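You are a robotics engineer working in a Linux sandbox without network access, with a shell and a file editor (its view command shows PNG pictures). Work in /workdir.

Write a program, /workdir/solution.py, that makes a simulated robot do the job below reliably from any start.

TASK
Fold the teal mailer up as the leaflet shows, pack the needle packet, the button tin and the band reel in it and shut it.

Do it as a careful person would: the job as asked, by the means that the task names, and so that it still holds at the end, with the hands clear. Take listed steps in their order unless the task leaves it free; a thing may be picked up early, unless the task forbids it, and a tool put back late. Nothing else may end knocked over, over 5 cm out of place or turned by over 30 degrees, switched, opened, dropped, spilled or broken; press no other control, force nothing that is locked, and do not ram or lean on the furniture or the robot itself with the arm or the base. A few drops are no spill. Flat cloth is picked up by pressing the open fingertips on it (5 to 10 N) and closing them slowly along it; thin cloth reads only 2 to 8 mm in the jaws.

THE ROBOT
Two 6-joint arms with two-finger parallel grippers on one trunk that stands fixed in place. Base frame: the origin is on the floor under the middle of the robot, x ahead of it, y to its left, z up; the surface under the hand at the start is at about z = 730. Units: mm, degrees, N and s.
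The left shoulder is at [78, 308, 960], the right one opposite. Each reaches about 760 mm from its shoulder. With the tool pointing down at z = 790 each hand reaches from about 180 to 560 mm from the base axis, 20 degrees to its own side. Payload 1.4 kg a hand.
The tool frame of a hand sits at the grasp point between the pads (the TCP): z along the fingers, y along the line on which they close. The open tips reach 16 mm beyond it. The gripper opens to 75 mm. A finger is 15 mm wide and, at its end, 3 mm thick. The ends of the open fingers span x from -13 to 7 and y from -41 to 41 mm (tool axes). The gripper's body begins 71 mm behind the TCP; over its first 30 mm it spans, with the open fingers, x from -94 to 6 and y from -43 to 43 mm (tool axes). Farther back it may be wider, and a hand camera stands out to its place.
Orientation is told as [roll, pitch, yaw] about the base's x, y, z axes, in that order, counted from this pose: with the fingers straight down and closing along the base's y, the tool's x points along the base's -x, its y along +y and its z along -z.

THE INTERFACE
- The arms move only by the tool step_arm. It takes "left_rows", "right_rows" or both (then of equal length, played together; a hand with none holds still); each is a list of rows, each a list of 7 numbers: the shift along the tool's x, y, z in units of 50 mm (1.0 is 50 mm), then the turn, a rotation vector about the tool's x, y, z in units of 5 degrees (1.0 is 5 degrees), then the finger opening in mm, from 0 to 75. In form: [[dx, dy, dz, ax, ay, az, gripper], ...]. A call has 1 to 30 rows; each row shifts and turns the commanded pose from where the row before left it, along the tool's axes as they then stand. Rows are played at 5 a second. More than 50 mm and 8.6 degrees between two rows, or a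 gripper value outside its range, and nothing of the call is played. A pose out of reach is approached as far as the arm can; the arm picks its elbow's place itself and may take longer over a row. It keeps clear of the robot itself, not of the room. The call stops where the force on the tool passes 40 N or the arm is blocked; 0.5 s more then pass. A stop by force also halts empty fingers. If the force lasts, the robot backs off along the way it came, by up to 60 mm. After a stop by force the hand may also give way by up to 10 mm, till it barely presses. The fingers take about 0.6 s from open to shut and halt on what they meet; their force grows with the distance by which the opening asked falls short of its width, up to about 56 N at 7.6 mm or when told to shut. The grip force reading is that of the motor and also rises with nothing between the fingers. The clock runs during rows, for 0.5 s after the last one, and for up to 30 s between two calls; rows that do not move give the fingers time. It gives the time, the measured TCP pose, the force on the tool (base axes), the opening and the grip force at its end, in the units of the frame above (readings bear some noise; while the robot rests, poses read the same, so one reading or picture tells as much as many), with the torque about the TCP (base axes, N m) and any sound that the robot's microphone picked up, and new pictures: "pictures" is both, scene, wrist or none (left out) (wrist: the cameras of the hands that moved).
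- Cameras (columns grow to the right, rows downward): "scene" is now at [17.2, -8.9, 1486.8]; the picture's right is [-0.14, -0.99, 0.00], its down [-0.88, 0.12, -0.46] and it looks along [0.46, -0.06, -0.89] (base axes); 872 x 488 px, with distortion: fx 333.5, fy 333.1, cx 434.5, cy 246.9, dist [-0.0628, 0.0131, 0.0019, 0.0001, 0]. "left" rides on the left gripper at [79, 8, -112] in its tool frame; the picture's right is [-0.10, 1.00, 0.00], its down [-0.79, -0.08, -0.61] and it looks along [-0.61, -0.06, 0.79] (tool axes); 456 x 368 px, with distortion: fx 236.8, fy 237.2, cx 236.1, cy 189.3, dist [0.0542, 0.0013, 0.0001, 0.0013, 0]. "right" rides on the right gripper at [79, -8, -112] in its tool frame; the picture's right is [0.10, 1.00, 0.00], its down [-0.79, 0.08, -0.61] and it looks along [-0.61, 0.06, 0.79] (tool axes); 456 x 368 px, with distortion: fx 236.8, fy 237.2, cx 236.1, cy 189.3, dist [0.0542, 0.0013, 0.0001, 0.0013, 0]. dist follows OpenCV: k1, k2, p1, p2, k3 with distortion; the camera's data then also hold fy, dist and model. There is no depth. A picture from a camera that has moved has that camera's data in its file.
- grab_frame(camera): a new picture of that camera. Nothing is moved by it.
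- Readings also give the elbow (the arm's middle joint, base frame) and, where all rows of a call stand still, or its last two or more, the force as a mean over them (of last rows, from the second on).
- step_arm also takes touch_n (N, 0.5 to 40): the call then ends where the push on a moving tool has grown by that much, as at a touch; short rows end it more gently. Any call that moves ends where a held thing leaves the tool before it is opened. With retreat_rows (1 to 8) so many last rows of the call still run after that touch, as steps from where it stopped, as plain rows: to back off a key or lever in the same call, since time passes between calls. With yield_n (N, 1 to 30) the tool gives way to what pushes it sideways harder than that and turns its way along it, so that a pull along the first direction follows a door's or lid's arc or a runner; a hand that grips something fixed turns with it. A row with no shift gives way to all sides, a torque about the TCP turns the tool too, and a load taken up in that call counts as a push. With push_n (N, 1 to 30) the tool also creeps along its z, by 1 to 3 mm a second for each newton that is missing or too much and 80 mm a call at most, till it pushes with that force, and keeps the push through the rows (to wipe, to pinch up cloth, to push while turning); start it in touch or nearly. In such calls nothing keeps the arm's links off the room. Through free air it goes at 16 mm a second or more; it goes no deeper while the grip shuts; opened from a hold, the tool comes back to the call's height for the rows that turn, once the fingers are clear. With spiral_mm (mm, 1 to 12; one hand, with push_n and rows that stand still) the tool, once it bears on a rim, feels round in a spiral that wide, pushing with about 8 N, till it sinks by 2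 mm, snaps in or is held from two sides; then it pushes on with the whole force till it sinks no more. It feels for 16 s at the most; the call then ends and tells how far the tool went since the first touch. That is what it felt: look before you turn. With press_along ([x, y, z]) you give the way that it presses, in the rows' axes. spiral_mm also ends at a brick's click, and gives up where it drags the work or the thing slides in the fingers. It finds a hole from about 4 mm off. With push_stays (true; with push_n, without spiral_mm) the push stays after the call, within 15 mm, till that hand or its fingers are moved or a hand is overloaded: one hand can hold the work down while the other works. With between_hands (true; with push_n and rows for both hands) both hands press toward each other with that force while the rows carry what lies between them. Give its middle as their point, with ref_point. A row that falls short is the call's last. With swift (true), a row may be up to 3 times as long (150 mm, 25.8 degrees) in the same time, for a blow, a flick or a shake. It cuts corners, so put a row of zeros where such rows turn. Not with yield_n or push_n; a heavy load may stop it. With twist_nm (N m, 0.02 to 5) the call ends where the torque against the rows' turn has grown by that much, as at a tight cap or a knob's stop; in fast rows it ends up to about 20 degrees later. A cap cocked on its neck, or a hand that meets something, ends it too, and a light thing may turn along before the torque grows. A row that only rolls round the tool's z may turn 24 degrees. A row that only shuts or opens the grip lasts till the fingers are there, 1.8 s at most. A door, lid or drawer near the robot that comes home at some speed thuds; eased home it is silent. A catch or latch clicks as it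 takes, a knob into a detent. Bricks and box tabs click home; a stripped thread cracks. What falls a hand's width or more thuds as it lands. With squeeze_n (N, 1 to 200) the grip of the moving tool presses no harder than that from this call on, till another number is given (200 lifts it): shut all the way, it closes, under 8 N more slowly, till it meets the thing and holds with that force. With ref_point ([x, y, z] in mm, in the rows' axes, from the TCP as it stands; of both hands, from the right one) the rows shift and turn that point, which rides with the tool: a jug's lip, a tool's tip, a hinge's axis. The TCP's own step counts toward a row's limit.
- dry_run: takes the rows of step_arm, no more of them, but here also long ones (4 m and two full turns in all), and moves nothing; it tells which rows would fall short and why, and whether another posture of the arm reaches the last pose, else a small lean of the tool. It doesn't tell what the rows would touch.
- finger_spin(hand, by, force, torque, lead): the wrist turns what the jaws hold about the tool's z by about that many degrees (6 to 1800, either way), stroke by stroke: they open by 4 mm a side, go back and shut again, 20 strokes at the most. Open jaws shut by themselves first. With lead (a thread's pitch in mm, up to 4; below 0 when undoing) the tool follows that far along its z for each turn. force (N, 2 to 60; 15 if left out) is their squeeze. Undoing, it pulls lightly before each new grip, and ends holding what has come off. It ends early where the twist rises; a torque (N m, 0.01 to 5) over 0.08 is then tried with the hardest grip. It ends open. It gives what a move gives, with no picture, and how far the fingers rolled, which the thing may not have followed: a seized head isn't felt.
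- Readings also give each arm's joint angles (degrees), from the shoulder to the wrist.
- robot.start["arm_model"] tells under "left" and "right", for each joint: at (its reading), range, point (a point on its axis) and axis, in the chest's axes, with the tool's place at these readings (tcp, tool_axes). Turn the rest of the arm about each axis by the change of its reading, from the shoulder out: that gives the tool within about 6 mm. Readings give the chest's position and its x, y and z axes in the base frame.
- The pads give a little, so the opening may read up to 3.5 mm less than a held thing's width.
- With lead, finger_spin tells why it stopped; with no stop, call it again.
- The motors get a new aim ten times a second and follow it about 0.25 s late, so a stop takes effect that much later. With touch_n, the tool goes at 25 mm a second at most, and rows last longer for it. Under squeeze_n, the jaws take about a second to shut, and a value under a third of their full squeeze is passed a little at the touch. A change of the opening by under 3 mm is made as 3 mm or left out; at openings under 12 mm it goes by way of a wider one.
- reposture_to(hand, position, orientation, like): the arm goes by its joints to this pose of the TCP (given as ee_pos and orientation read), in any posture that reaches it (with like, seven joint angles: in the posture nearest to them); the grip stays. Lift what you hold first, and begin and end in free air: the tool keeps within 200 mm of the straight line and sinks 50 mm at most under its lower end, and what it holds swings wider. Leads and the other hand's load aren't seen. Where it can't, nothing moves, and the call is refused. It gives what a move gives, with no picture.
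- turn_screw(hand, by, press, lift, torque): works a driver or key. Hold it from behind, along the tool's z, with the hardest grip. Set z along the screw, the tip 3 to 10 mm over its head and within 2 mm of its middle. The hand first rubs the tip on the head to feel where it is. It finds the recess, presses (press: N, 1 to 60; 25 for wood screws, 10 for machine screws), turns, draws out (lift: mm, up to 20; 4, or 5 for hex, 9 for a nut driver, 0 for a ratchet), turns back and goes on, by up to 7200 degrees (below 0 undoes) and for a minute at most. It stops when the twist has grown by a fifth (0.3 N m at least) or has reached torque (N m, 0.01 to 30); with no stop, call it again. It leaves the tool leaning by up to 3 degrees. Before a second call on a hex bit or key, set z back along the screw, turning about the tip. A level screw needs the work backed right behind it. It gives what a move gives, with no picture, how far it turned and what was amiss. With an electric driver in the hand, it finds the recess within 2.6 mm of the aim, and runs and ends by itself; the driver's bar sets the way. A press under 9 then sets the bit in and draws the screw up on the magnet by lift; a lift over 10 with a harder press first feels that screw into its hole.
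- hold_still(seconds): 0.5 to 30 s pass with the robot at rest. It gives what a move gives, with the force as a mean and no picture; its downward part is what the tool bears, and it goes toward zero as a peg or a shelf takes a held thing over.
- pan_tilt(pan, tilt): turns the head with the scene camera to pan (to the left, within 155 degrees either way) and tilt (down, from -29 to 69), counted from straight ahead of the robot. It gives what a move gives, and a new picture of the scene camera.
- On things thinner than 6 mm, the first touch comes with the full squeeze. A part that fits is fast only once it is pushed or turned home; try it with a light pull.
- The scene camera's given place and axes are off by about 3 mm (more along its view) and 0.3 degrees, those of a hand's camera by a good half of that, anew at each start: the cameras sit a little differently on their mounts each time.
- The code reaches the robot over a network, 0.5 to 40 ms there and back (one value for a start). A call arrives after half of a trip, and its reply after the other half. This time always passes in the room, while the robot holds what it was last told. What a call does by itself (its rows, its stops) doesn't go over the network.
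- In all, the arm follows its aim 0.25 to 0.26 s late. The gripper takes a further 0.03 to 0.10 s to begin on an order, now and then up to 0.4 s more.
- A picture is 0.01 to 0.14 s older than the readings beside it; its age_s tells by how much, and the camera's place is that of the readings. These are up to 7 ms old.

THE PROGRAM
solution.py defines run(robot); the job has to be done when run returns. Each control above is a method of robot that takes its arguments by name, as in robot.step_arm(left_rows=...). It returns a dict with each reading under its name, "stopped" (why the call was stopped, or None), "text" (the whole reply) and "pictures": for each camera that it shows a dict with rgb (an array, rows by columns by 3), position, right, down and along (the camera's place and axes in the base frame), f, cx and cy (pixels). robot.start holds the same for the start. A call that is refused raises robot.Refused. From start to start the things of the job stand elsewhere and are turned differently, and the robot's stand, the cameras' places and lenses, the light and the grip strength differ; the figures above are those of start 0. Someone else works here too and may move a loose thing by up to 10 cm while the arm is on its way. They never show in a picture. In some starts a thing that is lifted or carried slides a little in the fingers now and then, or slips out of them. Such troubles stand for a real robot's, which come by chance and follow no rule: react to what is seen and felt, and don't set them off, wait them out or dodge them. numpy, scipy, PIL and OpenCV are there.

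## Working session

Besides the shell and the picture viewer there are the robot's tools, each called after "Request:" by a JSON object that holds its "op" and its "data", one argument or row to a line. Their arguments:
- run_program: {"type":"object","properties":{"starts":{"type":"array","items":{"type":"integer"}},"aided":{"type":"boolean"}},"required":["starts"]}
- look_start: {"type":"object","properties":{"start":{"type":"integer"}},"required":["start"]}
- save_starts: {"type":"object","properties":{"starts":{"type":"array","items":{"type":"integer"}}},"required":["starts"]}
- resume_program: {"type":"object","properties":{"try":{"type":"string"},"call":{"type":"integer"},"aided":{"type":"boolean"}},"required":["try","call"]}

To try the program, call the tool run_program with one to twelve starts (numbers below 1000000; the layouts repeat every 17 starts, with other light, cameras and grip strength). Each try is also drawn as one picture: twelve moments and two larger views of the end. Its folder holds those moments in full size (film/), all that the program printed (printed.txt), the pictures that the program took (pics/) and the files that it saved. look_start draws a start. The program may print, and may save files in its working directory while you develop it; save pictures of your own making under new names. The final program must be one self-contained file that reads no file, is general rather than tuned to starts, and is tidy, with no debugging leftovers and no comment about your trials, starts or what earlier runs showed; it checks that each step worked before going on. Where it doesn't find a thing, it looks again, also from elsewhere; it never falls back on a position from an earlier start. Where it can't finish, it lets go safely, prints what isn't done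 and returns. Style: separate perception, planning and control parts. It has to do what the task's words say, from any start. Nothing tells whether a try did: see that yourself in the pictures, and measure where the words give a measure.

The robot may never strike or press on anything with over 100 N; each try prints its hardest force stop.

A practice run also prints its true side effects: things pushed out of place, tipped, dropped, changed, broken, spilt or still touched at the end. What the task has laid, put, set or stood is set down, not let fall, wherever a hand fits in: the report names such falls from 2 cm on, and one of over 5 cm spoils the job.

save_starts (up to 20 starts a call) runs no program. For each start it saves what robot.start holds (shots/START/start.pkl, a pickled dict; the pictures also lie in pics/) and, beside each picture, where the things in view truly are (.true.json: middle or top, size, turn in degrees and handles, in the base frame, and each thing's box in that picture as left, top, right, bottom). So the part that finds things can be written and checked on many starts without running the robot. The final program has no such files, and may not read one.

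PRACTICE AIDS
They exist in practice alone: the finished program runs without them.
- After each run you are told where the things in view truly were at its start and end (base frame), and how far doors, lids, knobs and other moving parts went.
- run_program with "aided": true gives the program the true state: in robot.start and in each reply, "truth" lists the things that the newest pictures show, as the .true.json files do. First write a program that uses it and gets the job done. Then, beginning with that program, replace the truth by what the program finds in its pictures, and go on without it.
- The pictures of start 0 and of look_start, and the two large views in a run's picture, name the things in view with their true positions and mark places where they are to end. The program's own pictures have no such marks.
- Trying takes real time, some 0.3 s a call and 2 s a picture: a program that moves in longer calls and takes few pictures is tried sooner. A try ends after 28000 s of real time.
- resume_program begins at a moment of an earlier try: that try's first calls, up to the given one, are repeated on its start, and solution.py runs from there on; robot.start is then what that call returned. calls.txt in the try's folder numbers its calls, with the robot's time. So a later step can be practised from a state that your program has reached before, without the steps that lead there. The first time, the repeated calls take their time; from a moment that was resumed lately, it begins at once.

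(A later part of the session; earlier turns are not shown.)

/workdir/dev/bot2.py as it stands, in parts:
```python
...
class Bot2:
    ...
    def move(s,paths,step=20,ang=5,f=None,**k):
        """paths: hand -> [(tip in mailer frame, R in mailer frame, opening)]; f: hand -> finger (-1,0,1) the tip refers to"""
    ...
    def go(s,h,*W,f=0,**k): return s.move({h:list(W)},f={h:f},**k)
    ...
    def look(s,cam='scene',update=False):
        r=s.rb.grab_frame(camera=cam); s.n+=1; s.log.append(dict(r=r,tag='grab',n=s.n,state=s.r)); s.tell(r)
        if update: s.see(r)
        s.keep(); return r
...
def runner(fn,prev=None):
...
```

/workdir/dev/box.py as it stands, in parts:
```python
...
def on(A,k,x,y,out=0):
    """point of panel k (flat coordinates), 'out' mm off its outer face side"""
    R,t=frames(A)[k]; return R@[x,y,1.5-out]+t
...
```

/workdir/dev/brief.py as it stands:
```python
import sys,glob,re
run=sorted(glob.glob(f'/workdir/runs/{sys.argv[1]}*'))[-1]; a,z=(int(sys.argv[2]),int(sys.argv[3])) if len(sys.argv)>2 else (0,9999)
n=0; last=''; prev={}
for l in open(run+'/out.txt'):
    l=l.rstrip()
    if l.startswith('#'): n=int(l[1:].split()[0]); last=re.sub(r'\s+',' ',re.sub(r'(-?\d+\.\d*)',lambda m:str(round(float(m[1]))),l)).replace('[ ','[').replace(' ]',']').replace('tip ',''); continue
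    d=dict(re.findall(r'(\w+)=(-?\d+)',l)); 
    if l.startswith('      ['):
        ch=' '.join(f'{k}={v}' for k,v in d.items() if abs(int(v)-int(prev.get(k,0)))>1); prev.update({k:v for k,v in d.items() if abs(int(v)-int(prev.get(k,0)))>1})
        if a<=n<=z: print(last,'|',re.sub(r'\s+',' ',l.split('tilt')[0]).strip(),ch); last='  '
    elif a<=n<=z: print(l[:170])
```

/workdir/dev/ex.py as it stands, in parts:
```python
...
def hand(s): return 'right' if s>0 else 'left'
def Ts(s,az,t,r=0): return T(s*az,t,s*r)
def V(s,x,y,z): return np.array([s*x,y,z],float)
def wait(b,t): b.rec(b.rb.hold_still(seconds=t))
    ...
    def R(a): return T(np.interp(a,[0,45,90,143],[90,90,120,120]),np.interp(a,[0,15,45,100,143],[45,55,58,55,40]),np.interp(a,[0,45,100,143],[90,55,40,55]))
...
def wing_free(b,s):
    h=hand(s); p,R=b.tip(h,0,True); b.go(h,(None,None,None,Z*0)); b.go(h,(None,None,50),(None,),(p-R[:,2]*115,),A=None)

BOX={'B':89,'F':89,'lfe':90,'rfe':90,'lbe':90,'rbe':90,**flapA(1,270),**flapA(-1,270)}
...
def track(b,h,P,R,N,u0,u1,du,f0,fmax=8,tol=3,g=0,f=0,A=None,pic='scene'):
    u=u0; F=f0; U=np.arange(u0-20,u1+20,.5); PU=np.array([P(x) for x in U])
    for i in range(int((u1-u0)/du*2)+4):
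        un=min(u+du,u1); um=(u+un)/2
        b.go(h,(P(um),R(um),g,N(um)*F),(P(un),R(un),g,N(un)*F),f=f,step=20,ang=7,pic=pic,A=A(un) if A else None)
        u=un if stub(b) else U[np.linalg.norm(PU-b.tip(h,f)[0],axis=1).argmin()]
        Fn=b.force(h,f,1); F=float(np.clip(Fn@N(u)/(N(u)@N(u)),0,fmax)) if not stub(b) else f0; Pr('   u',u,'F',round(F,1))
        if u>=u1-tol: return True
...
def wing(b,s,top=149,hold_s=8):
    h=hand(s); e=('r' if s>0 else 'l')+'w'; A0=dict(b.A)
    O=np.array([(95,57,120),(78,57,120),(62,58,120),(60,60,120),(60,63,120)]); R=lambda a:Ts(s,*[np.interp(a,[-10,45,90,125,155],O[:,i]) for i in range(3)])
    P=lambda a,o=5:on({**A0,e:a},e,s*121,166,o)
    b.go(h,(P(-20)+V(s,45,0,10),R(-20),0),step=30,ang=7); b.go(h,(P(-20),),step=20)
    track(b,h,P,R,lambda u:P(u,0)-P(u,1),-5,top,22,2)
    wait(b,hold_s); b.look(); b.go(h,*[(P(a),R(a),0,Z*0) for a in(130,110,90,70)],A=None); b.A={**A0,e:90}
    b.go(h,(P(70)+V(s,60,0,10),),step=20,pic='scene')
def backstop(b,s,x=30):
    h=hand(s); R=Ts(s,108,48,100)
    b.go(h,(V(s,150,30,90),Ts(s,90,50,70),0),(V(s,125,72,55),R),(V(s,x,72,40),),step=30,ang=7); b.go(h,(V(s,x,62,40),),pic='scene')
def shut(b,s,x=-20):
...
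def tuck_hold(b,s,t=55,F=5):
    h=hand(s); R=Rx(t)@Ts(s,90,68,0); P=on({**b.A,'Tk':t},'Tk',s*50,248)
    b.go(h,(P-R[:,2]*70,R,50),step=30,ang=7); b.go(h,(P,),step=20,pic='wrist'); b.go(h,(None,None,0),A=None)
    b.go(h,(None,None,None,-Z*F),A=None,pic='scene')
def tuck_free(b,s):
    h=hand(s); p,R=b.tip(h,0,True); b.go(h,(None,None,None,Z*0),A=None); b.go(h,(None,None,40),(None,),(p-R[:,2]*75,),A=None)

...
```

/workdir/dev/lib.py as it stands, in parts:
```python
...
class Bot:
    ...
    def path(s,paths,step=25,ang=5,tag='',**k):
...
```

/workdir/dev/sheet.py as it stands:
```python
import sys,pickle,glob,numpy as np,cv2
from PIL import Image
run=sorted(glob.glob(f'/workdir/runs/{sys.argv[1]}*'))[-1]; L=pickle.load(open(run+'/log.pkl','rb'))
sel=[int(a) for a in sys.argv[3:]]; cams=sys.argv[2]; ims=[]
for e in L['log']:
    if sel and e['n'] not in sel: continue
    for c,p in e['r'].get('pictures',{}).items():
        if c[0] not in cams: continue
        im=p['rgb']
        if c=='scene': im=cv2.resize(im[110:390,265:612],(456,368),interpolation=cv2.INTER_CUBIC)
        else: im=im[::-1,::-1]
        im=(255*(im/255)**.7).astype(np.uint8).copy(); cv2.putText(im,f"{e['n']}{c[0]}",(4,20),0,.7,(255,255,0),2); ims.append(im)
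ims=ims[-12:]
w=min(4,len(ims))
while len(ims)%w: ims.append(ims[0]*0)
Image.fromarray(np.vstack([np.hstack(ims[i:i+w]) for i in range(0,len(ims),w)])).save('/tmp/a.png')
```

Request:
{"op": "resume_program", "data": {
  "try": "055_start14",
  "call": 265,
  "aided": true
}}

```text
start 14: the program ran to its end; ended at 515 s after 20 calls; force stops 0; side effects: parcel lid is still touched; parcel flap is still touched; parcel left dust is still touched; picture: runs/058_start14/film.png
truly, at the start (base frame, mm): teal mailer middle [373.0, -12.0, 731.0], turned -94.0 degrees; needle packet middle [395.0, -305.0, 738.0], turned -67.0 degrees; teal mailer inside top [377.0, -13.0, 733.0], turned -94.0 degrees; button tin middle [302.0, 300.0, 738.0], turned -44.0 degrees; band reel middle [483.0, -226.0, 738.0], turned -127.0 degrees; teal mailer left front ear middle [298.0, 108.0, 731.0], turned to -0.0 degrees (shut 90.0, open 0.0); teal mailer left outer wall middle [382.0, 112.0, 731.0], turned to -0.0 degrees (shut 90.0, open 0.0); teal mailer front wall middle [288.0, -6.0, 731.0], turned to 0.0 degrees (shut 90.0, open 0.0); teal mailer left wall top middle [385.0, 147.0, 731.0], turned to 0.0 degrees (shut 90.0, open 0.0); teal mailer left inner wall middle [388.0, 181.0, 731.0], turned to 0.0 degrees (shut 90.0, open 0.0); teal mailer left back ear middle [465.0, 95.0, 731.0], turned to 0.0 degrees (shut 90.0, open 0.0); teal mailer back wall middle [458.0, -19.0, 731.0], turned to -0.0 degrees (shut 90.0, open 0.0); teal mailer right front ear middle [280.0, -119.0, 731.0], turned to -0.0 degrees (shut 90.0, open 0.0); teal mailer right outer wall middle [363.0, -137.0, 731.0], turned to -0.0 degrees (shut 90.0, open 0.0); teal mailer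 left lid wing middle [550.0, 79.0, 731.0], turned to 0.0 degrees (shut 90.0, open 0.0); teal mailer lid middle [542.0, -26.0, 731.0], turned to -0.0 degrees (shut 90.0, open 0.0)
truly, at the end (base frame, mm): teal mailer middle [390.0, -2.0, 735.0], turned -92.0 degrees; needle packet middle [403.0, -317.0, 738.0], turned -67.0 degrees; teal mailer inside top [394.0, -2.0, 736.0], turned -92.0 degrees; button tin middle [302.0, 300.0, 738.0], turned -44.0 degrees; band reel middle [544.0, -326.0, 738.0], turned -123.0 degrees; teal mailer left lid wing middle [450.0, 101.0, 847.0], turned to 0.4 degrees (shut 90.0, open 0.0); teal mailer tuck flap middle [419.0, -3.0, 887.0], turned to 112.3 degrees (shut 90.0, open 0.0); teal mailer left wall top middle [397.0, 88.0, 798.0], turned to 81.8 degrees (shut 90.0, open 0.0); teal mailer lid middle [447.0, -4.0, 847.0], turned to 6.6 degrees (shut 90.0, open 0.0); teal mailer left back ear middle [425.0, 87.0, 763.0], turned to 89.5 degrees (shut 90.0, open 0.0); teal mailer right lid wing middle [443.0, -109.0, 847.0], turned to 0.0 degrees (shut 90.0, open 0.0); teal mailer left inner wall middle [395.0, 84.0, 768.0], turned to 97.5 degrees (shut 90.0, open 0.0); teal mailer left outer wall middle [395.0, 91.0, 767.0], turned to 89.6 degrees (shut 90.0, open 0.0); teal mailer right wall top middle [391.0, -92.0, 799.0], turned to 80.9 degrees (shut 90.0, open 0.0); teal mailer back wall middle [446.0, -4.0, 763.0], turned to 89.3 degrees (shut 90.0, open 0.0); teal mailer left front ear middle [365.0, 89.0, 767.0], turned to 89.5 degrees (shut 90.0, open 0.0)
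truly, parts that move: teal mailer left front ear turns from 90 (shut) to 0 (open) degrees: -0 at the start, -0 to 89.5 on the way, 89.5 at the end; teal mailer left outer wall turns from 90 (shut) to 0 (open) degrees: -0 at the start, -0 to 89.6 on the way, 89.6 at the end; teal mailer front wall turns from 90 (shut) to 0 (open) degrees: 0 at the start, 0 to 89.4 on the way, 89.4 at the end; teal mailer left wall top turns from 90 (shut) to 0 (open) degrees: 0 at the start, 0 to 81.8 on the way, 81.8 at the end; teal mailer left inner wall turns from 90 (shut) to 0 (open) degrees: 0 at the start, 0 to 97.5 on the way, 97.5 at the end; teal mailer left back ear turns from 90 (shut) to 0 (open) degrees: 0 at the start, 0 to 89.5 on the way, 89.5 at the end; teal mailer back wall turns from 90 (shut) to 0 (open) degrees: -0 at the start, -0 to 89.3 on the way, 89.3 at the end; teal mailer right front ear turns from 90 (shut) to 0 (open) degrees: -0 at the start, -0 to 89.5 on the way, 89.5 at the end
```

```bash
cd /workdir; python3 dev/brief.py 058 266 300
```

```text
#269 l [-70 59 101] err [-1 -1 -4] F [0 0 -9] o 2 | [1. 1. 2.] -1.0 B=89 F=89 li=98 lo=90 lt=82 ro=90 rt=81
#271 r [40 64 213] err [2 1 -2] F [-1 0 -1] o 0 | [1. 1. 2.] -1.0 ri=98 Tk=2
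#272 l [-71 63 101] err [-2 3 -5] F [0 2 -10] o 2 | [0. 0. 6.] -2.0 Lid=7 Tk=9
  t 3 r 43 Fcmd 3 moved 11.1 [-0.4 -2.4 -0.7] [-0.  -2.5 -0.1] [1.6, 0.2, -1.9]
#273 l [-70 62 101] err [-1 2 -5] F [0 1 -10] o 2 | [-1. -1. 6.] -2.0 
  t 16 r 39 Fcmd 2.0 moved 2.5 [-0.4 -2.5 -1.1] [ 0.  -2.7 -0.6] [2.2, -0.8, 0.4]
#274 l [-71 62 101] err [-2 2 -5] F [0 2 -10] o 2 | [-1. -1. 6.] -2.0 Tk=11
  t 17 r 39 Fcmd 3.1 moved 2.3 [-0.9 -3.2 -1.9] [-0.5 -3.3 -1.3] [4.3, -0.2, -0.3]
#275 l [-71 62 101] err [-2 2 -5] F [0 3 -9] o 2 | [-1. -1. 6.] -3.0 Lid=9
  t 19 r 38 Fcmd 4.2 moved 4.1 [-0.6 -4.2 -1.8] [-0.2 -4.4 -1.2] [5.2, -0.1, 1.1]
#276 l [-70 63 101] err [-1 2 -5] F [-1 4 -9] o 2 | [-2. -2. 7.] -3.0 Tk=14
  t 21 r 37 Fcmd 4.8 moved 2.8 [-1.3 -4.6 -2.4] [-0.9 -4.7 -1.8] [8.5, -0.3, 1.4]
#277 l [-70 64 101] err [-1 4 -5] F [-1 4 -9] o 2 | [-2. -2. 7.] -3.0 Lid=11 Tk=20
  t 24 r 37 Fcmd 5.8 moved 5.1 [-0.8 -5.4 -2.6] [-0.4 -5.6 -2. ] [8.0, 0.2, 1.5]
#278 l [-70 64 101] err [-1 4 -5] F [-1 4 -9] o 2 | [-2. -2. 7.] -3.0 Tk=29
  t 31 r 34 Fcmd 6.1 moved 6.2 [-0.9 -5.2 -3.1] [-0.5 -5.3 -2.5] [7.7, -0.2, 2.0]
#279 l [-70 64 100] err [-1 4 -5] F [-1 4 -9] o 2 | [-2. -2. 8.] -3.0 Tk=40
  t 40 r 31 Fcmd 6.1 moved 8.1 [-0.4 -4.7 -3.4] [ 0.  -4.8 -2.8] [7.6, 0.2, 2.9]
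#280 l [-70 64 100] err [-1 4 -5] F [-1 2 -9] o 2 | [-1. -1. 8.] -3.0 Tk=50
  t 52 r 28 Fcmd 5.5 moved 5.5 [-0.6 -3.6 -4.2] [-0.2 -3.8 -3.6] [5.2, 0.9, 4.0]
#281 l [-70 64 100] err [-1 4 -5] F [-1 1 -9] o 2 | [-1. -1. 8.] -3.0 Tk=64
  t 62 r 25 Fcmd 5.6 moved 8.7 [-1.2 -2.5 -4.8] [-0.7 -2.7 -4.1] [5.1, 0.4, 4.1]
#282 l [-70 63 100] err [0 3 -5] F [-1 0 -9] o 2 | [-1. -1. 7.] -3.0 Tk=76
  t 76 r 23 Fcmd 4.8 moved 7.9 [-0.7 -1.2 -4.3] [-0.2 -1.4 -3.6] [1.8, 0.4, 4.2]
#283 l [-70 63 101] err [-1 3 -5] F [-1 0 -9] o 2 | [0. 0. 6.] -2.0 Lid=8 Tk=86
  t 87 r 25 Fcmd 4.2 moved 5.9 [-1.3 -0.3 -4.7] [-0.5 -0.5 -3.7] [3.1, -0.3, 4.0]
#284 l [-70 62 100] err [-1 2 -5] F [-1 -1 -9] o 2 | [-0. 1. 6.] -2.0 Tk=102
  t 94 r 28 Fcmd 4.2 moved 12.6 [-1.6  0.4 -5. ] [-0.4  0.2 -3.4] [-0.4, 0.6, 4.6]
#285 l [-70 61 100] err [-1 1 -5] F [-1 -2 -9] o 2 | [1. 2. 5.] -1.0 Tk=112
  t 110 r 32 Fcmd 3.2 moved 8.5 [-1.6  1.  -4. ] [-0.5  0.8 -2.4] [0.1, -0.2, 3.8]
```

```bash
cd /workdir; cat > solution.py <<'EOF'
import sys; sys.path.insert(0,'/workdir/dev')
from ex import *
def main(b):
    b.A=dict(BOX); s=1; h,o='right','left'; A0=dict(BOX); R=Ts(s,90,52,15)
    P=lambda t,out=5,x=38:on({**A0,'Tk':t},'Tk',s*x,263,out)
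    wait(b,8)
    b.move({h:[(P(a),R,0,Z*0) for a in(80,60,40)],o:[(None,None,None,-Z*8)]},A=None); b.A={**A0,'Tk':65}; b.go(h,(P(40,8,150),),pic='scene')
    wing(b,1)
    b.go('right',(V(1,165,15,170),Ts(1,80,60,70),50),step=30,ang=7)
    tuck_hold(b,1,62)
    wing_free(b,-1); b.look('scene',True)
    wing(b,-1); tuck_free(b,1); b.look('scene',True)
run=runner(main,('058_start14',285))
EOF
python3 dev/stub.py 058:285 2>&1 | grep -v '^   u' | tail -20
```

```text
   near before 304 4 {'r:rw': (8, 3)}
   near before 307 6 {'l:Lid': (5, 5), 'l:lw': (-9, 5)}
last #324 r tip [115.4   9.3 210.4] err [-3.1  0.3 15.4] F [-0.6  0.9 -3.8] o 40.0
```

Request:
{"op": "resume_program", "data": {
  "try": "058_start14",
  "call": 285,
  "aided": true
}}

```text
start 14: the program ran to its end; ended at 593 s after 41 calls; force stops 0; side effects: none; picture: runs/059_start14/film.png
truly, at the start (base frame, mm): teal mailer middle [373.0, -12.0, 731.0], turned -94.0 degrees; needle packet middle [395.0, -305.0, 738.0], turned -67.0 degrees; teal mailer inside top [377.0, -13.0, 733.0], turned -94.0 degrees; button tin middle [302.0, 300.0, 738.0], turned -44.0 degrees; band reel middle [483.0, -226.0, 738.0], turned -127.0 degrees; teal mailer left front ear middle [298.0, 108.0, 731.0], turned to -0.0 degrees (shut 90.0, open 0.0); teal mailer left outer wall middle [382.0, 112.0, 731.0], turned to -0.0 degrees (shut 90.0, open 0.0); teal mailer front wall middle [288.0, -6.0, 731.0], turned to 0.0 degrees (shut 90.0, open 0.0); teal mailer left wall top middle [385.0, 147.0, 731.0], turned to 0.0 degrees (shut 90.0, open 0.0); teal mailer left inner wall middle [388.0, 181.0, 731.0], turned to 0.0 degrees (shut 90.0, open 0.0); teal mailer left back ear middle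 [465.0, 95.0, 731.0], turned to 0.0 degrees (shut 90.0, open 0.0); teal mailer back wall middle [458.0, -19.0, 731.0], turned to -0.0 degrees (shut 90.0, open 0.0); teal mailer right front ear middle [280.0, -119.0, 731.0], turned to -0.0 degrees (shut 90.0, open 0.0); teal mailer right outer wall middle [363.0, -137.0, 731.0], turned to -0.0 degrees (shut 90.0, open 0.0); teal mailer left lid wing middle [550.0, 79.0, 731.0], turned to 0.0 degrees (shut 90.0, open 0.0); teal mailer lid middle [542.0, -26.0, 731.0], turned to -0.0 degrees (shut 90.0, open 0.0)
truly, at the end (base frame, mm): teal mailer middle [389.0, -1.0, 731.0], turned -92.0 degrees; needle packet middle [403.0, -317.0, 738.0], turned -67.0 degrees; teal mailer inside top [393.0, -1.0, 733.0], turned -92.0 degrees; button tin middle [302.0, 300.0, 738.0], turned -44.0 degrees; band reel middle [544.0, -326.0, 738.0], turned -123.0 degrees; teal mailer left lid wing middle [422.0, 80.0, 847.0], turned to 89.1 degrees (shut 90.0, open 0.0); teal mailer right lid wing middle [416.0, -87.0, 847.0], turned to 83.9 degrees (shut 90.0, open 0.0); teal mailer left wall top middle [392.0, 89.0, 795.0], turned to 81.8 degrees (shut 90.0, open 0.0); teal mailer left outer wall middle [393.0, 92.0, 763.0], turned to 89.6 degrees (shut 90.0, open 0.0); teal mailer left inner wall middle [392.0, 85.0, 765.0], turned to 97.5 degrees (shut 90.0, open 0.0); teal mailer left front ear middle [362.0, 90.0, 762.0], turned to 89.5 degrees (shut 90.0, open 0.0); teal mailer tuck flap middle [417.0, -2.0, 912.0], turned to 62.8 degrees (shut 90.0, open 0.0); teal mailer right wall top middle [386.0, -91.0, 795.0], turned to 80.9 degrees (shut 90.0, open 0.0); teal mailer lid middle [442.0, -3.0, 847.0], turned to 0.5 degrees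 (shut 90.0, open 0.0); teal mailer right outer wall middle [386.0, -95.0, 763.0], turned to 89.6 degrees (shut 90.0, open 0.0); teal mailer right inner wall middle [386.0, -88.0, 765.0], turned to 98.4 degrees (shut 90.0, open 0.0)
truly, parts that move: teal mailer left front ear turns from 90 (shut) to 0 (open) degrees: -0 at the start, -0 to 89.5 on the way, 89.5 at the end; teal mailer left outer wall turns from 90 (shut) to 0 (open) degrees: -0 at the start, -0 to 89.6 on the way, 89.6 at the end; teal mailer front wall turns from 90 (shut) to 0 (open) degrees: 0 at the start, 0 to 89.6 on the way, 89.6 at the end; teal mailer left wall top turns from 90 (shut) to 0 (open) degrees: 0 at the start, 0 to 81.8 on the way, 81.8 at the end; teal mailer left inner wall turns from 90 (shut) to 0 (open) degrees: 0 at the start, 0 to 97.5 on the way, 97.5 at the end; teal mailer left back ear turns from 90 (shut) to 0 (open) degrees: 0 at the start, 0 to 0 on the way, 0 at the end; teal mailer back wall turns from 90 (shut) to 0 (open) degrees: -0 at the start, -0 to 90.1 on the way, 90.1 at the end; teal mailer right front ear turns from 90 (shut) to 0 (open) degrees: -0 at the start, -0 to 89.5 on the way, 89.5 at the end
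```

```bash
cd /workdir; python3 dev/brief.py 059 | grep -v '^   u'; python3 dev/sheet.py 059 s
```

```text
#288 r [150 36 203] err [0 -1 -3] F [1 0 2] o 0 | [1. 2. 4.] -1.0 B=89 F=89 li=98 lo=90 lt=82 Lid=4 ri=98 rt=81 Tk=66
#291 r [120 51 112] err [0 2 -1] F [0 -2 0] o 0 | [0. 0. 2.] -2.0 Lid=1 rw=13 ro=90
#292 r [118 40 114] err [1 4 0] F [-2 -2 0] o 0 | [ 0. -1. 2.] -3.0 rw=26
#293 r [109 26 116] err [0 -1 2] F [-3 -1 -1] o 0 | [ 0. -1. 2.] -3.0 rw=50
#294 r [95 18 116] err [-1 -1 2] F [-4 0 -1] o 0 | [0. 0. 2.] -2.0 rfe=90 rw=76
#295 r [79 16 117] err [-1 0 2] F [-4 1 -1] o 0 | [0. 0. 2.] -2.0 rw=100
#296 r [64 22 115] err [0 1 1] F [-3 2 -1] o 0 | [-0. 1. 2.] -2.0 rw=122
#297 r [54 32 112] err [2 2 -2] F [-4 3 -1] o 0 | [1. 2. 2.] -1.0 rw=142
   | [1. 2. 2.] -1.0 
#301 r [160 21 123] err [0 0 -1] F [1 0 1] o 0 | [-0. 2. 2.] -1.0 rw=84
#304 r [51 33 179] err [1 -1 -3] F [-3 3 -1] o 50 | [-0. 2. 2.] -1.0 
#306 r [51 34 177] err [1 0 -5] F [-1 1 -5] o 2 | [-0. 2. 2.] -1.0 Tk=62
#308 l [-177 59 141] err [0 -1 -4] F [0 0 0] o 50 | [-0. 2. 2.] -1.0 
#312 l [-120 50 109] err [1 0 -5] F [0 -2 1] o 0 | [-0.8 -5. 1. ] 1.0 lw=10
#313 l [-118 40 110] err [-2 4 -4] F [2 -2 0] o 0 | [-1.8 -7.1 1. ] 2.0 lw=23 Lid=-1
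#314 l [-111 29 111] err [-1 1 -3] F [4 -1 0] o 0 | [-1.7 -8.1 2. ] 2.0 lw=48
#315 l [-96 15 111] err [3 -5 -3] F [3 1 0] o 0 | [-1.7 -8.1 2. ] 2.0 lw=85
#316 l [-78 13 110] err [2 -4 -4] F [2 1 0] o 0 | [-0.8 -6. 2. ] 1.0 lw=110 Tk=64
#317 l [-64 16 107] err [-1 -6 -7] F [3 2 -1] o 0 | [-0.8 -6. 3. ] 0.0 lw=126
#318 l [-55 28 110] err [-1 0 -4] F [3 2 0] o 0 | [ 1.1 -3. 4. ] -1.0 lw=141
#319 l [-52 33 111] err [-1 2 -3] F [2 2 0] o 0 | [ 1.1 -3. 4. ] -1.0 lw=150
   | [ 1.1 -3. 4. ] -1.0 
#323 l [-161 19 120] err [-1 -2 -4] F [-1 0 1] o 0 | [ 1.1 -3. 4. ] -1.0 lw=89
#325 r [119 11 198] err [0 2 2] F [3 -2 1] o 40 | [ 0. -1. 1.] 0.0 
```

View /tmp/a.png

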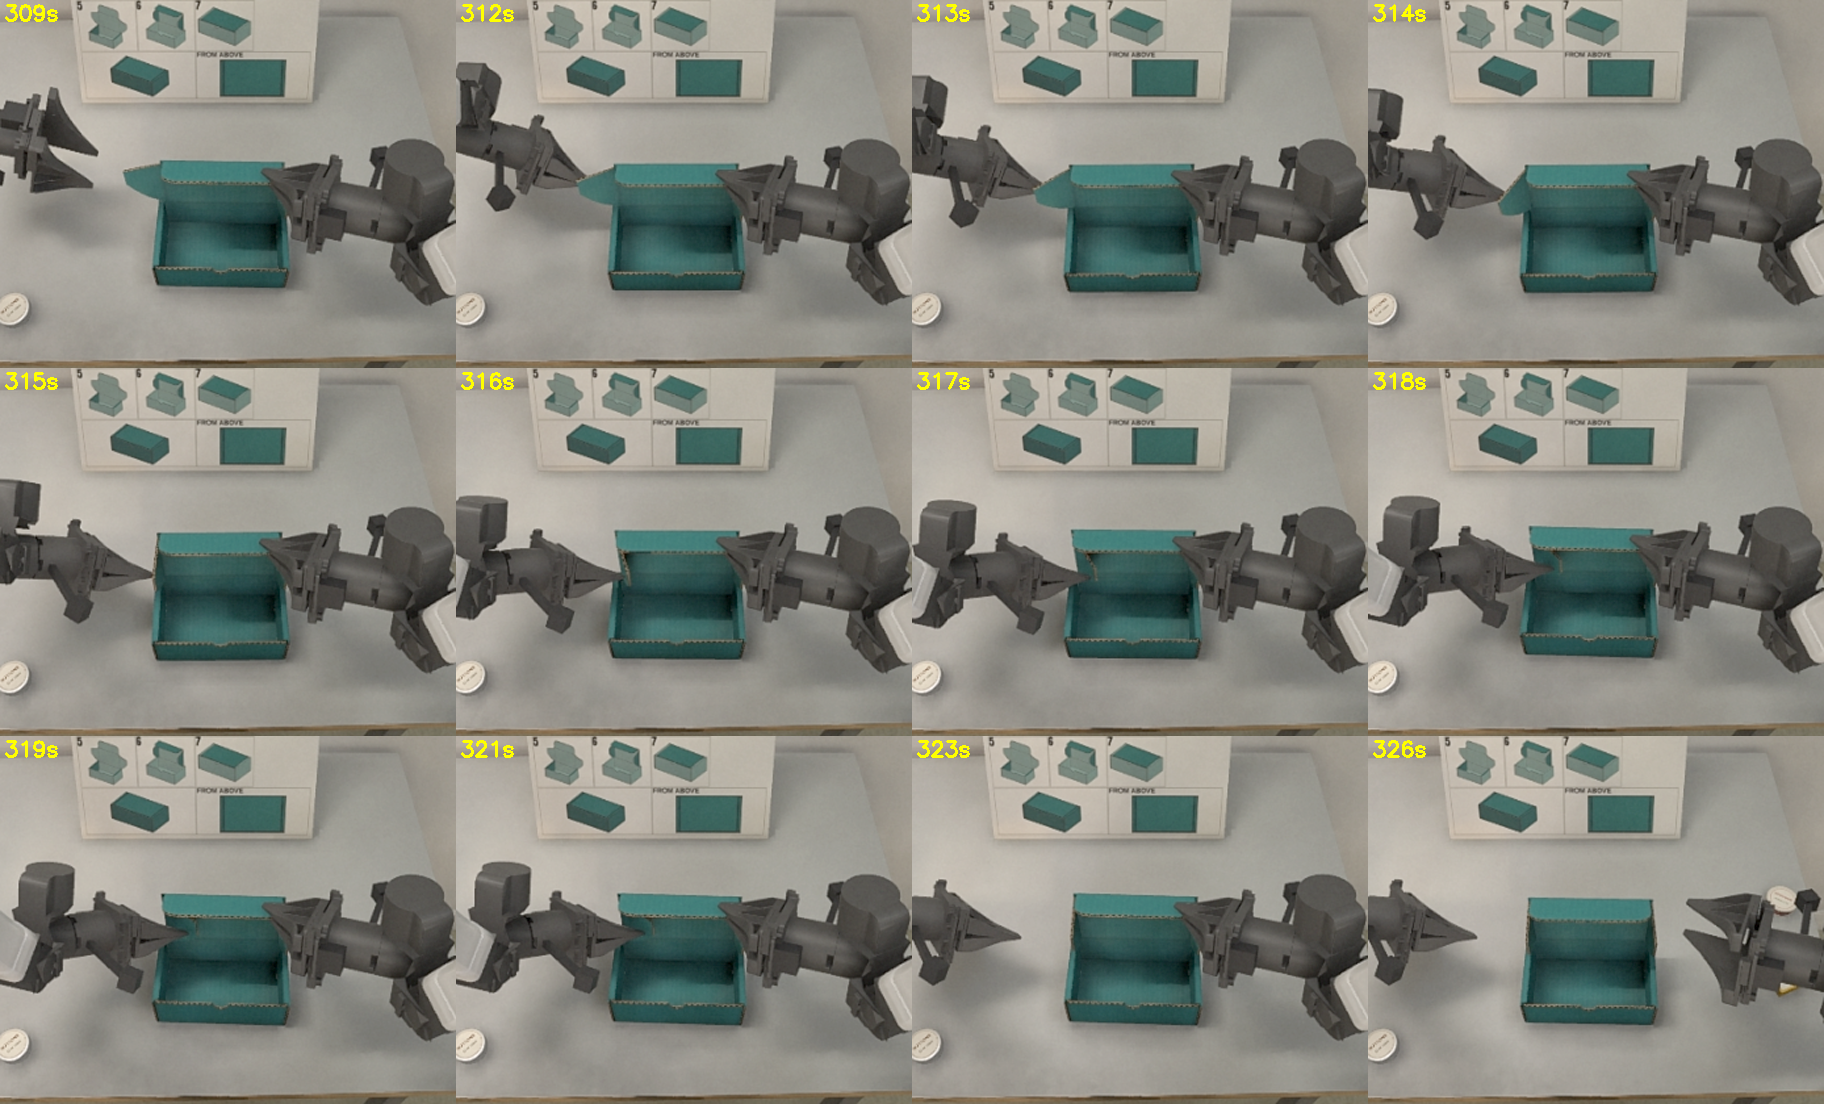

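```bash
cd /workdir; cat > solution.py <<'EOF'
import sys; sys.path.insert(0,'/workdir/dev')
from ex import *
def main(b):
    b.A={**BOX,'Tk':62,'lw':90,'rw':86}
    backstop(b,1)
    b.go('left',(V(-1,170,-40,160),Ts(-1,45,45,90),0),step=30,ang=7)
    shut(b,-1)
run=runner(main,('059_start14',326))
EOF
python3 dev/stub.py 059:325 2>&1 | grep -v '^   u' | tail -20
```

```text
   near before 334 1 {'l:Lid': (6, 0), 'l:Tk': (5, 0)}
   near before 335 1 {'l:Lid': (3, 0), 'l:Tk': (2, 0)}
   near before 336 1 {'l:Lid': (2, 0), 'l:Tk': (1, 0)}
last #336 l tip [ 10.7 -40.6  63.7] err [-9.3  6.7 -9.9] F [-2.4 -2.3  4.5] o 0.0
```

Request:
{"op": "resume_program", "data": {
  "try": "059_start14",
  "call": 326,
  "aided": true
}}

```text
start 14: the program ran to its end; ended at 610 s after 10 calls; force stops 0; side effects: parcel back is still touched; picture: runs/060_start14/film.png
truly, at the start (base frame, mm): teal mailer middle [373.0, -12.0, 731.0], turned -94.0 degrees; needle packet middle [395.0, -305.0, 738.0], turned -67.0 degrees; teal mailer inside top [377.0, -13.0, 733.0], turned -94.0 degrees; button tin middle [302.0, 300.0, 738.0], turned -44.0 degrees; band reel middle [483.0, -226.0, 738.0], turned -127.0 degrees; teal mailer left front ear middle [298.0, 108.0, 731.0], turned to -0.0 degrees (shut 90.0, open 0.0); teal mailer left outer wall middle [382.0, 112.0, 731.0], turned to -0.0 degrees (shut 90.0, open 0.0); teal mailer front wall middle [288.0, -6.0, 731.0], turned to 0.0 degrees (shut 90.0, open 0.0); teal mailer left wall top middle [385.0, 147.0, 731.0], turned to 0.0 degrees (shut 90.0, open 0.0); teal mailer left inner wall middle [388.0, 181.0, 731.0], turned to 0.0 degrees (shut 90.0, open 0.0); teal mailer left back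 ear middle [465.0, 95.0, 731.0], turned to 0.0 degrees (shut 90.0, open 0.0); teal mailer back wall middle [458.0, -19.0, 731.0], turned to -0.0 degrees (shut 90.0, open 0.0); teal mailer right front ear middle [280.0, -119.0, 731.0], turned to -0.0 degrees (shut 90.0, open 0.0); teal mailer right outer wall middle [363.0, -137.0, 731.0], turned to -0.0 degrees (shut 90.0, open 0.0); teal mailer left lid wing middle [550.0, 79.0, 731.0], turned to 0.0 degrees (shut 90.0, open 0.0); teal mailer lid middle [542.0, -26.0, 731.0], turned to -0.0 degrees (shut 90.0, open 0.0)
truly, at the end (base frame, mm): teal mailer middle [390.0, -1.0, 731.0], turned -92.0 degrees; needle packet middle [403.0, -317.0, 738.0], turned -67.0 degrees; teal mailer inside top [394.0, -1.0, 733.0], turned -92.0 degrees; button tin middle [302.0, 300.0, 738.0], turned -44.0 degrees; band reel middle [544.0, -326.0, 738.0], turned -123.0 degrees; teal mailer back wall middle [444.0, -3.0, 763.0], turned to 91.2 degrees (shut 90.0, open 0.0); teal mailer front wall middle [336.0, 1.0, 763.0], turned to 89.6 degrees (shut 90.0, open 0.0); teal mailer right inner wall middle [387.0, -87.0, 765.0], turned to 98.4 degrees (shut 90.0, open 0.0); teal mailer right wall top middle [387.0, -91.0, 795.0], turned to 80.9 degrees (shut 90.0, open 0.0); teal mailer right outer wall middle [387.0, -94.0, 763.0], turned to 89.6 degrees (shut 90.0, open 0.0); teal mailer lid middle [436.0, -3.0, 847.0], turned to 6.2 degrees (shut 90.0, open 0.0); teal mailer right lid wing middle [410.0, -86.0, 844.0], turned to 84.0 degrees (shut 90.0, open 0.0); teal mailer tuck flap middle [403.0, -1.0, 906.0], turned to 66.9 degrees (shut 90.0, open 0.0); teal mailer left wall top middle [394.0, 89.0, 795.0], turned to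 81.8 degrees (shut 90.0, open 0.0); teal mailer left front ear middle [363.0, 90.0, 762.0], turned to 89.5 degrees (shut 90.0, open 0.0); teal mailer left inner wall middle [394.0, 85.0, 765.0], turned to 97.5 degrees (shut 90.0, open 0.0)
truly, parts that move: teal mailer left front ear turns from 90 (shut) to 0 (open) degrees: -0 at the start, -0 to 89.5 on the way, 89.5 at the end; teal mailer left outer wall turns from 90 (shut) to 0 (open) degrees: -0 at the start, -0 to 89.6 on the way, 89.6 at the end; teal mailer front wall turns from 90 (shut) to 0 (open) degrees: 0 at the start, 0 to 89.6 on the way, 89.6 at the end; teal mailer left wall top turns from 90 (shut) to 0 (open) degrees: 0 at the start, 0 to 81.8 on the way, 81.8 at the end; teal mailer left inner wall turns from 90 (shut) to 0 (open) degrees: 0 at the start, 0 to 97.5 on the way, 97.5 at the end; teal mailer left back ear turns from 90 (shut) to 0 (open) degrees: 0 at the start, 0 to 89.5 on the way, 89.5 at the end; teal mailer back wall turns from 90 (shut) to 0 (open) degrees: -0 at the start, -0 to 91.2 on the way, 91.2 at the end; teal mailer right front ear turns from 90 (shut) to 0 (open) degrees: -0 at the start, -0 to -0 on the way, -0 at the end
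```

```bash
cd /workdir; python3 dev/brief.py 060 | grep -v '^   u'; python3 dev/sheet.py 060 sl
```

```text
#328 r [32 62 34] err [2 0 -6] F [-1 0 0] o 0 | [0. 0. 1.] 0.0 B=90 lbe=90 li=98 lw=89 lo=90 lt=82 ri=98 rw=84 ro=90 rt=81
#331 l [18 5 170] err [-2 0 -3] F [0 1 -2] o 0 | [0. 0. 1.] 0.0 F=90 Lid=8 Tk=84
#332 l [18 -16 144] err [-2 12 8] F [2 2 -6] o 0 | [0. 0. 1.] 0.0 Lid=22 Tk=103
#333 l [9 -40 90] err [-11 -1 -12] F [1 1 -1] o 0 | [-0. 1. 1.] 0.0 lfe=90 Lid=6 Tk=67
#334 l [17 -39 90] err [-3 3 0] F [1 2 -2] o 0 | [-0. 1. 1.] 0.0 
#335 l [20 -41 84] err [0 3 2] F [1 1 -1] o 0 | [-0. 1. 1.] 0.0 
#336 l [21 -45 77] err [1 3 3] F [1 1 -1] o 0 | [-0. 1. 1.] 0.0 
```

View /tmp/a.png

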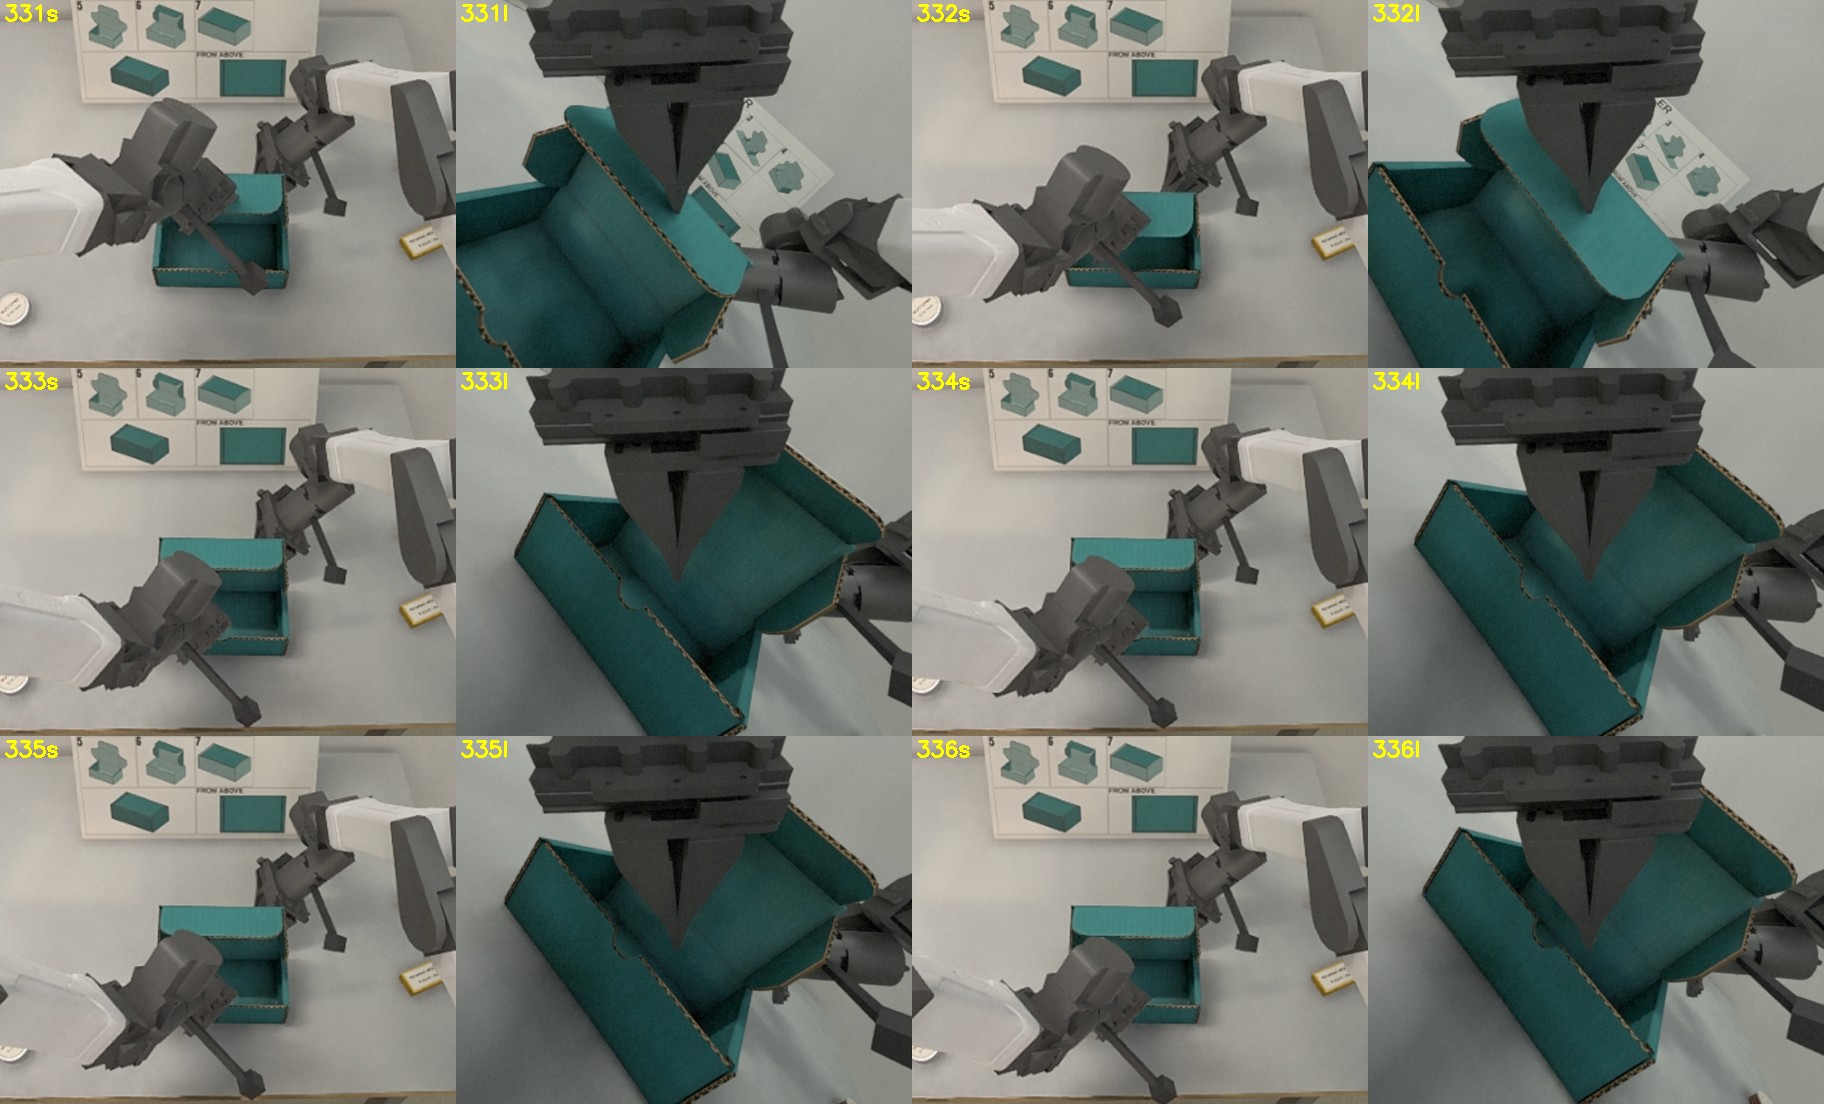

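```bash
cd /workdir; cat > solution.py <<'EOF'
import sys; sys.path.insert(0,'/workdir/dev')
from ex import *
def rewing(b,s,top=160,hold_s=8):
    h=hand(s); e=('r' if s>0 else 'l')+'w'; A0=dict(b.A)
    O=np.array([(95,57,120),(78,57,120),(62,58,120),(60,60,120),(60,63,120)]); R=lambda a:Ts(s,*[np.interp(a,[-10,45,90,125,155],O[:,i]) for i in range(3)])
    P=lambda a,o=5:on({**A0,e:a},e,s*121,166,o)
    b.go(h,(P(70)+V(s,60,0,10),R(70),0),step=30,ang=7); b.go(h,(P(70),),step=20)
    track(b,h,P,R,lambda u:P(u,0)-P(u,1),80,top,22,2,tol=1.5)
    wait(b,hold_s); b.look(); b.go(h,*[(P(a),R(a),0,Z*0) for a in(130,110,90,70)],A=None); b.A={**A0,e:90}
    b.go(h,(P(70)+V(s,60,0,10),),step=20,pic='scene')
def main(b):
    b.A={**BOX,'Tk':62,'lw':90,'rw':86}
    b.go('left',(V(-1,165,15,170),Ts(-1,80,60,70),50),step=30,ang=7)
    tuck_hold(b,-1,62); b.go('right',(V(1,170,15,150),Ts(1,62,58,120),0),step=30,ang=7)
    rewing(b,1); tuck_free(b,-1); b.look('scene',True)
    backstop(b,1)
    shut(b,-1)
run=runner(main,('059_start14',326))
EOF
python3 dev/stub.py 059:325 2>&1 | grep -v '^   u' | tail -20
```

```text
   near before 329 4 {'l:lw': (5, 3)}
 File "/workdir/dev/bot2.py", line 105, in go
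    def go(s,h,*W,f=0,**k): return s.move({h:list(W)},f={h:f},**k)
  File "/workdir/dev/bot2.py", line 52, in move
    q=s.inv(h,pi,Ri,q); Q[h].append((q,gi,F0+(F1-F0)*i/n,Ri@s.tipoff(h,ff,gi)))
  File "/workdir/dev/bot2.py", line 27, in inv
    if e>1 or (q<K.rng[:,0]+2).any() or (q>K.rng[:,1]-2).any(): raise ValueError(f'unreachable {h} {p} {q} {e}')
ValueError: unreachable right [ 391.1 -143.7  921.5] [   2.9    8.3  155.5  -37.5   22.4 -122.2] 0.0030697560844710446

last #331 l tip [-55.7  17.3 132.2] err [ -5.7 -16.4 -49.6] F [-1.9 -1.4  1.2] o 0.0
```

Request:
{"op": "resume_program", "data": {
  "try": "059_start14",
  "call": 326,
  "aided": true
}}

```text
start 14: the program ran to its end; ended at 603 s after 5 calls; force stops 0; side effects: parcel flap is still touched; picture: runs/061_start14/film.png
truly, at the start (base frame, mm): teal mailer middle [373.0, -12.0, 731.0], turned -94.0 degrees; needle packet middle [395.0, -305.0, 738.0], turned -67.0 degrees; teal mailer inside top [377.0, -13.0, 733.0], turned -94.0 degrees; button tin middle [302.0, 300.0, 738.0], turned -44.0 degrees; band reel middle [483.0, -226.0, 738.0], turned -127.0 degrees; teal mailer left front ear middle [298.0, 108.0, 731.0], turned to -0.0 degrees (shut 90.0, open 0.0); teal mailer left outer wall middle [382.0, 112.0, 731.0], turned to -0.0 degrees (shut 90.0, open 0.0); teal mailer front wall middle [288.0, -6.0, 731.0], turned to 0.0 degrees (shut 90.0, open 0.0); teal mailer left wall top middle [385.0, 147.0, 731.0], turned to 0.0 degrees (shut 90.0, open 0.0); teal mailer left inner wall middle [388.0, 181.0, 731.0], turned to 0.0 degrees (shut 90.0, open 0.0); teal mailer left back ear middle [465.0, 95.0, 731.0], turned to 0.0 degrees (shut 90.0, open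 0.0); teal mailer back wall middle [458.0, -19.0, 731.0], turned to -0.0 degrees (shut 90.0, open 0.0); teal mailer right front ear middle [280.0, -119.0, 731.0], turned to -0.0 degrees (shut 90.0, open 0.0); teal mailer right outer wall middle [363.0, -137.0, 731.0], turned to -0.0 degrees (shut 90.0, open 0.0); teal mailer left lid wing middle [550.0, 79.0, 731.0], turned to 0.0 degrees (shut 90.0, open 0.0); teal mailer lid middle [542.0, -26.0, 731.0], turned to -0.0 degrees (shut 90.0, open 0.0)
truly, at the end (base frame, mm): teal mailer middle [388.0, -2.0, 732.0], turned -92.0 degrees; needle packet middle [403.0, -317.0, 738.0], turned -67.0 degrees; teal mailer inside top [392.0, -2.0, 734.0], turned -92.0 degrees; button tin middle [302.0, 300.0, 738.0], turned -44.0 degrees; band reel middle [544.0, -326.0, 738.0], turned -123.0 degrees; teal mailer tuck flap middle [419.0, -3.0, 912.0], turned to 61.9 degrees (shut 90.0, open 0.0); teal mailer left lid wing middle [422.0, 80.0, 847.0], turned to 89.1 degrees (shut 90.0, open 0.0); teal mailer lid middle [443.0, -3.0, 847.0], turned to 0.2 degrees (shut 90.0, open 0.0); teal mailer right lid wing middle [418.0, -87.0, 847.0], turned to 83.9 degrees (shut 90.0, open 0.0); teal mailer left wall top middle [392.0, 88.0, 796.0], turned to 81.8 degrees (shut 90.0, open 0.0); teal mailer right wall top middle [387.0, -92.0, 796.0], turned to 80.9 degrees (shut 90.0, open 0.0); teal mailer left inner wall middle [391.0, 85.0, 765.0], turned to 97.5 degrees (shut 90.0, open 0.0); teal mailer left outer wall middle [391.0, 92.0, 764.0], turned to 89.6 degrees (shut 90.0, open 0.0); teal mailer left front ear middle [361.0, 89.0, 763.0], turned to 89.5 degrees (shut 90.0, open 0.0); teal mailer back wall middle [443.0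, -3.0, 763.0], turned to 90.1 degrees (shut 90.0, open 0.0); teal mailer right outer wall middle [386.0, -95.0, 764.0], turned to 89.6 degrees (shut 90.0, open 0.0)
truly, parts that move: teal mailer left front ear turns from 90 (shut) to 0 (open) degrees: -0 at the start, -0 to 89.5 on the way, 89.5 at the end; teal mailer left outer wall turns from 90 (shut) to 0 (open) degrees: -0 at the start, -0 to 89.6 on the way, 89.6 at the end; teal mailer front wall turns from 90 (shut) to 0 (open) degrees: 0 at the start, 0 to 0 on the way, 0 at the end; teal mailer left wall top turns from 90 (shut) to 0 (open) degrees: 0 at the start, 0 to 81.8 on the way, 81.8 at the end; teal mailer left inner wall turns from 90 (shut) to 0 (open) degrees: 0 at the start, 0 to 97.5 on the way, 97.5 at the end; teal mailer left back ear turns from 90 (shut) to 0 (open) degrees: 0 at the start, 0 to 0 on the way, 0 at the end; teal mailer back wall turns from 90 (shut) to 0 (open) degrees: -0 at the start, -0 to 90.1 on the way, 90.1 at the end; teal mailer right front ear turns from 90 (shut) to 0 (open) degrees: -0 at the start, -0 to -0 on the way, -0 at the end
```

```bash
cd /workdir; python3 dev/brief.py 061 ; python3 dev/sheet.py 061 sl
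```

```text
#329 l [-52 33 178] err [-2 -1 -4] F [4 3 -2] o 50 | [0. 0. 1.] 0.0 B=90 lfe=90 li=98 lw=89 lo=90 lt=82 rw=84 ro=90 rt=81 Tk=63
#331 l [-52 33 175] err [-2 0 -6] F [2 2 -6] o 2 | [ 1. -1. 2.] 0.0 
 File "/workdir/dev/bot2.py", line 105, in go
    def go(s,h,*W,f=0,**k): return s.move({h:list(W)},f={h:f},**k)
                                   ~~~~~~^^^^^^^^^^^^^^^^^^^^^^^^^
  File "/workdir/dev/bot2.py", line 52, in move
    q=s.inv(h,pi,Ri,q); Q[h].append((q,gi,F0+(F1-F0)*i/n,Ri@s.tipoff(h,ff,gi)))
  File "/workdir/dev/bot2.py", line 27, in inv
    if e>1 or (q<K.rng[:,0]+2).any() or (q>K.rng[:,1]-2).any(): raise ValueError(f'unreachable {h} {p} {q} {e}')
                                                                ^^^^^^^^^^^^^^^^^^^^^^^^^^^^^^^^^^^^^^^^^^^^^^^^
ValueError: unreachable right [ 391.1 -143.7  921.5] [   2.9    8.3  155.5  -37.5   22.4 -122.2] 0.0030697560844710446
```

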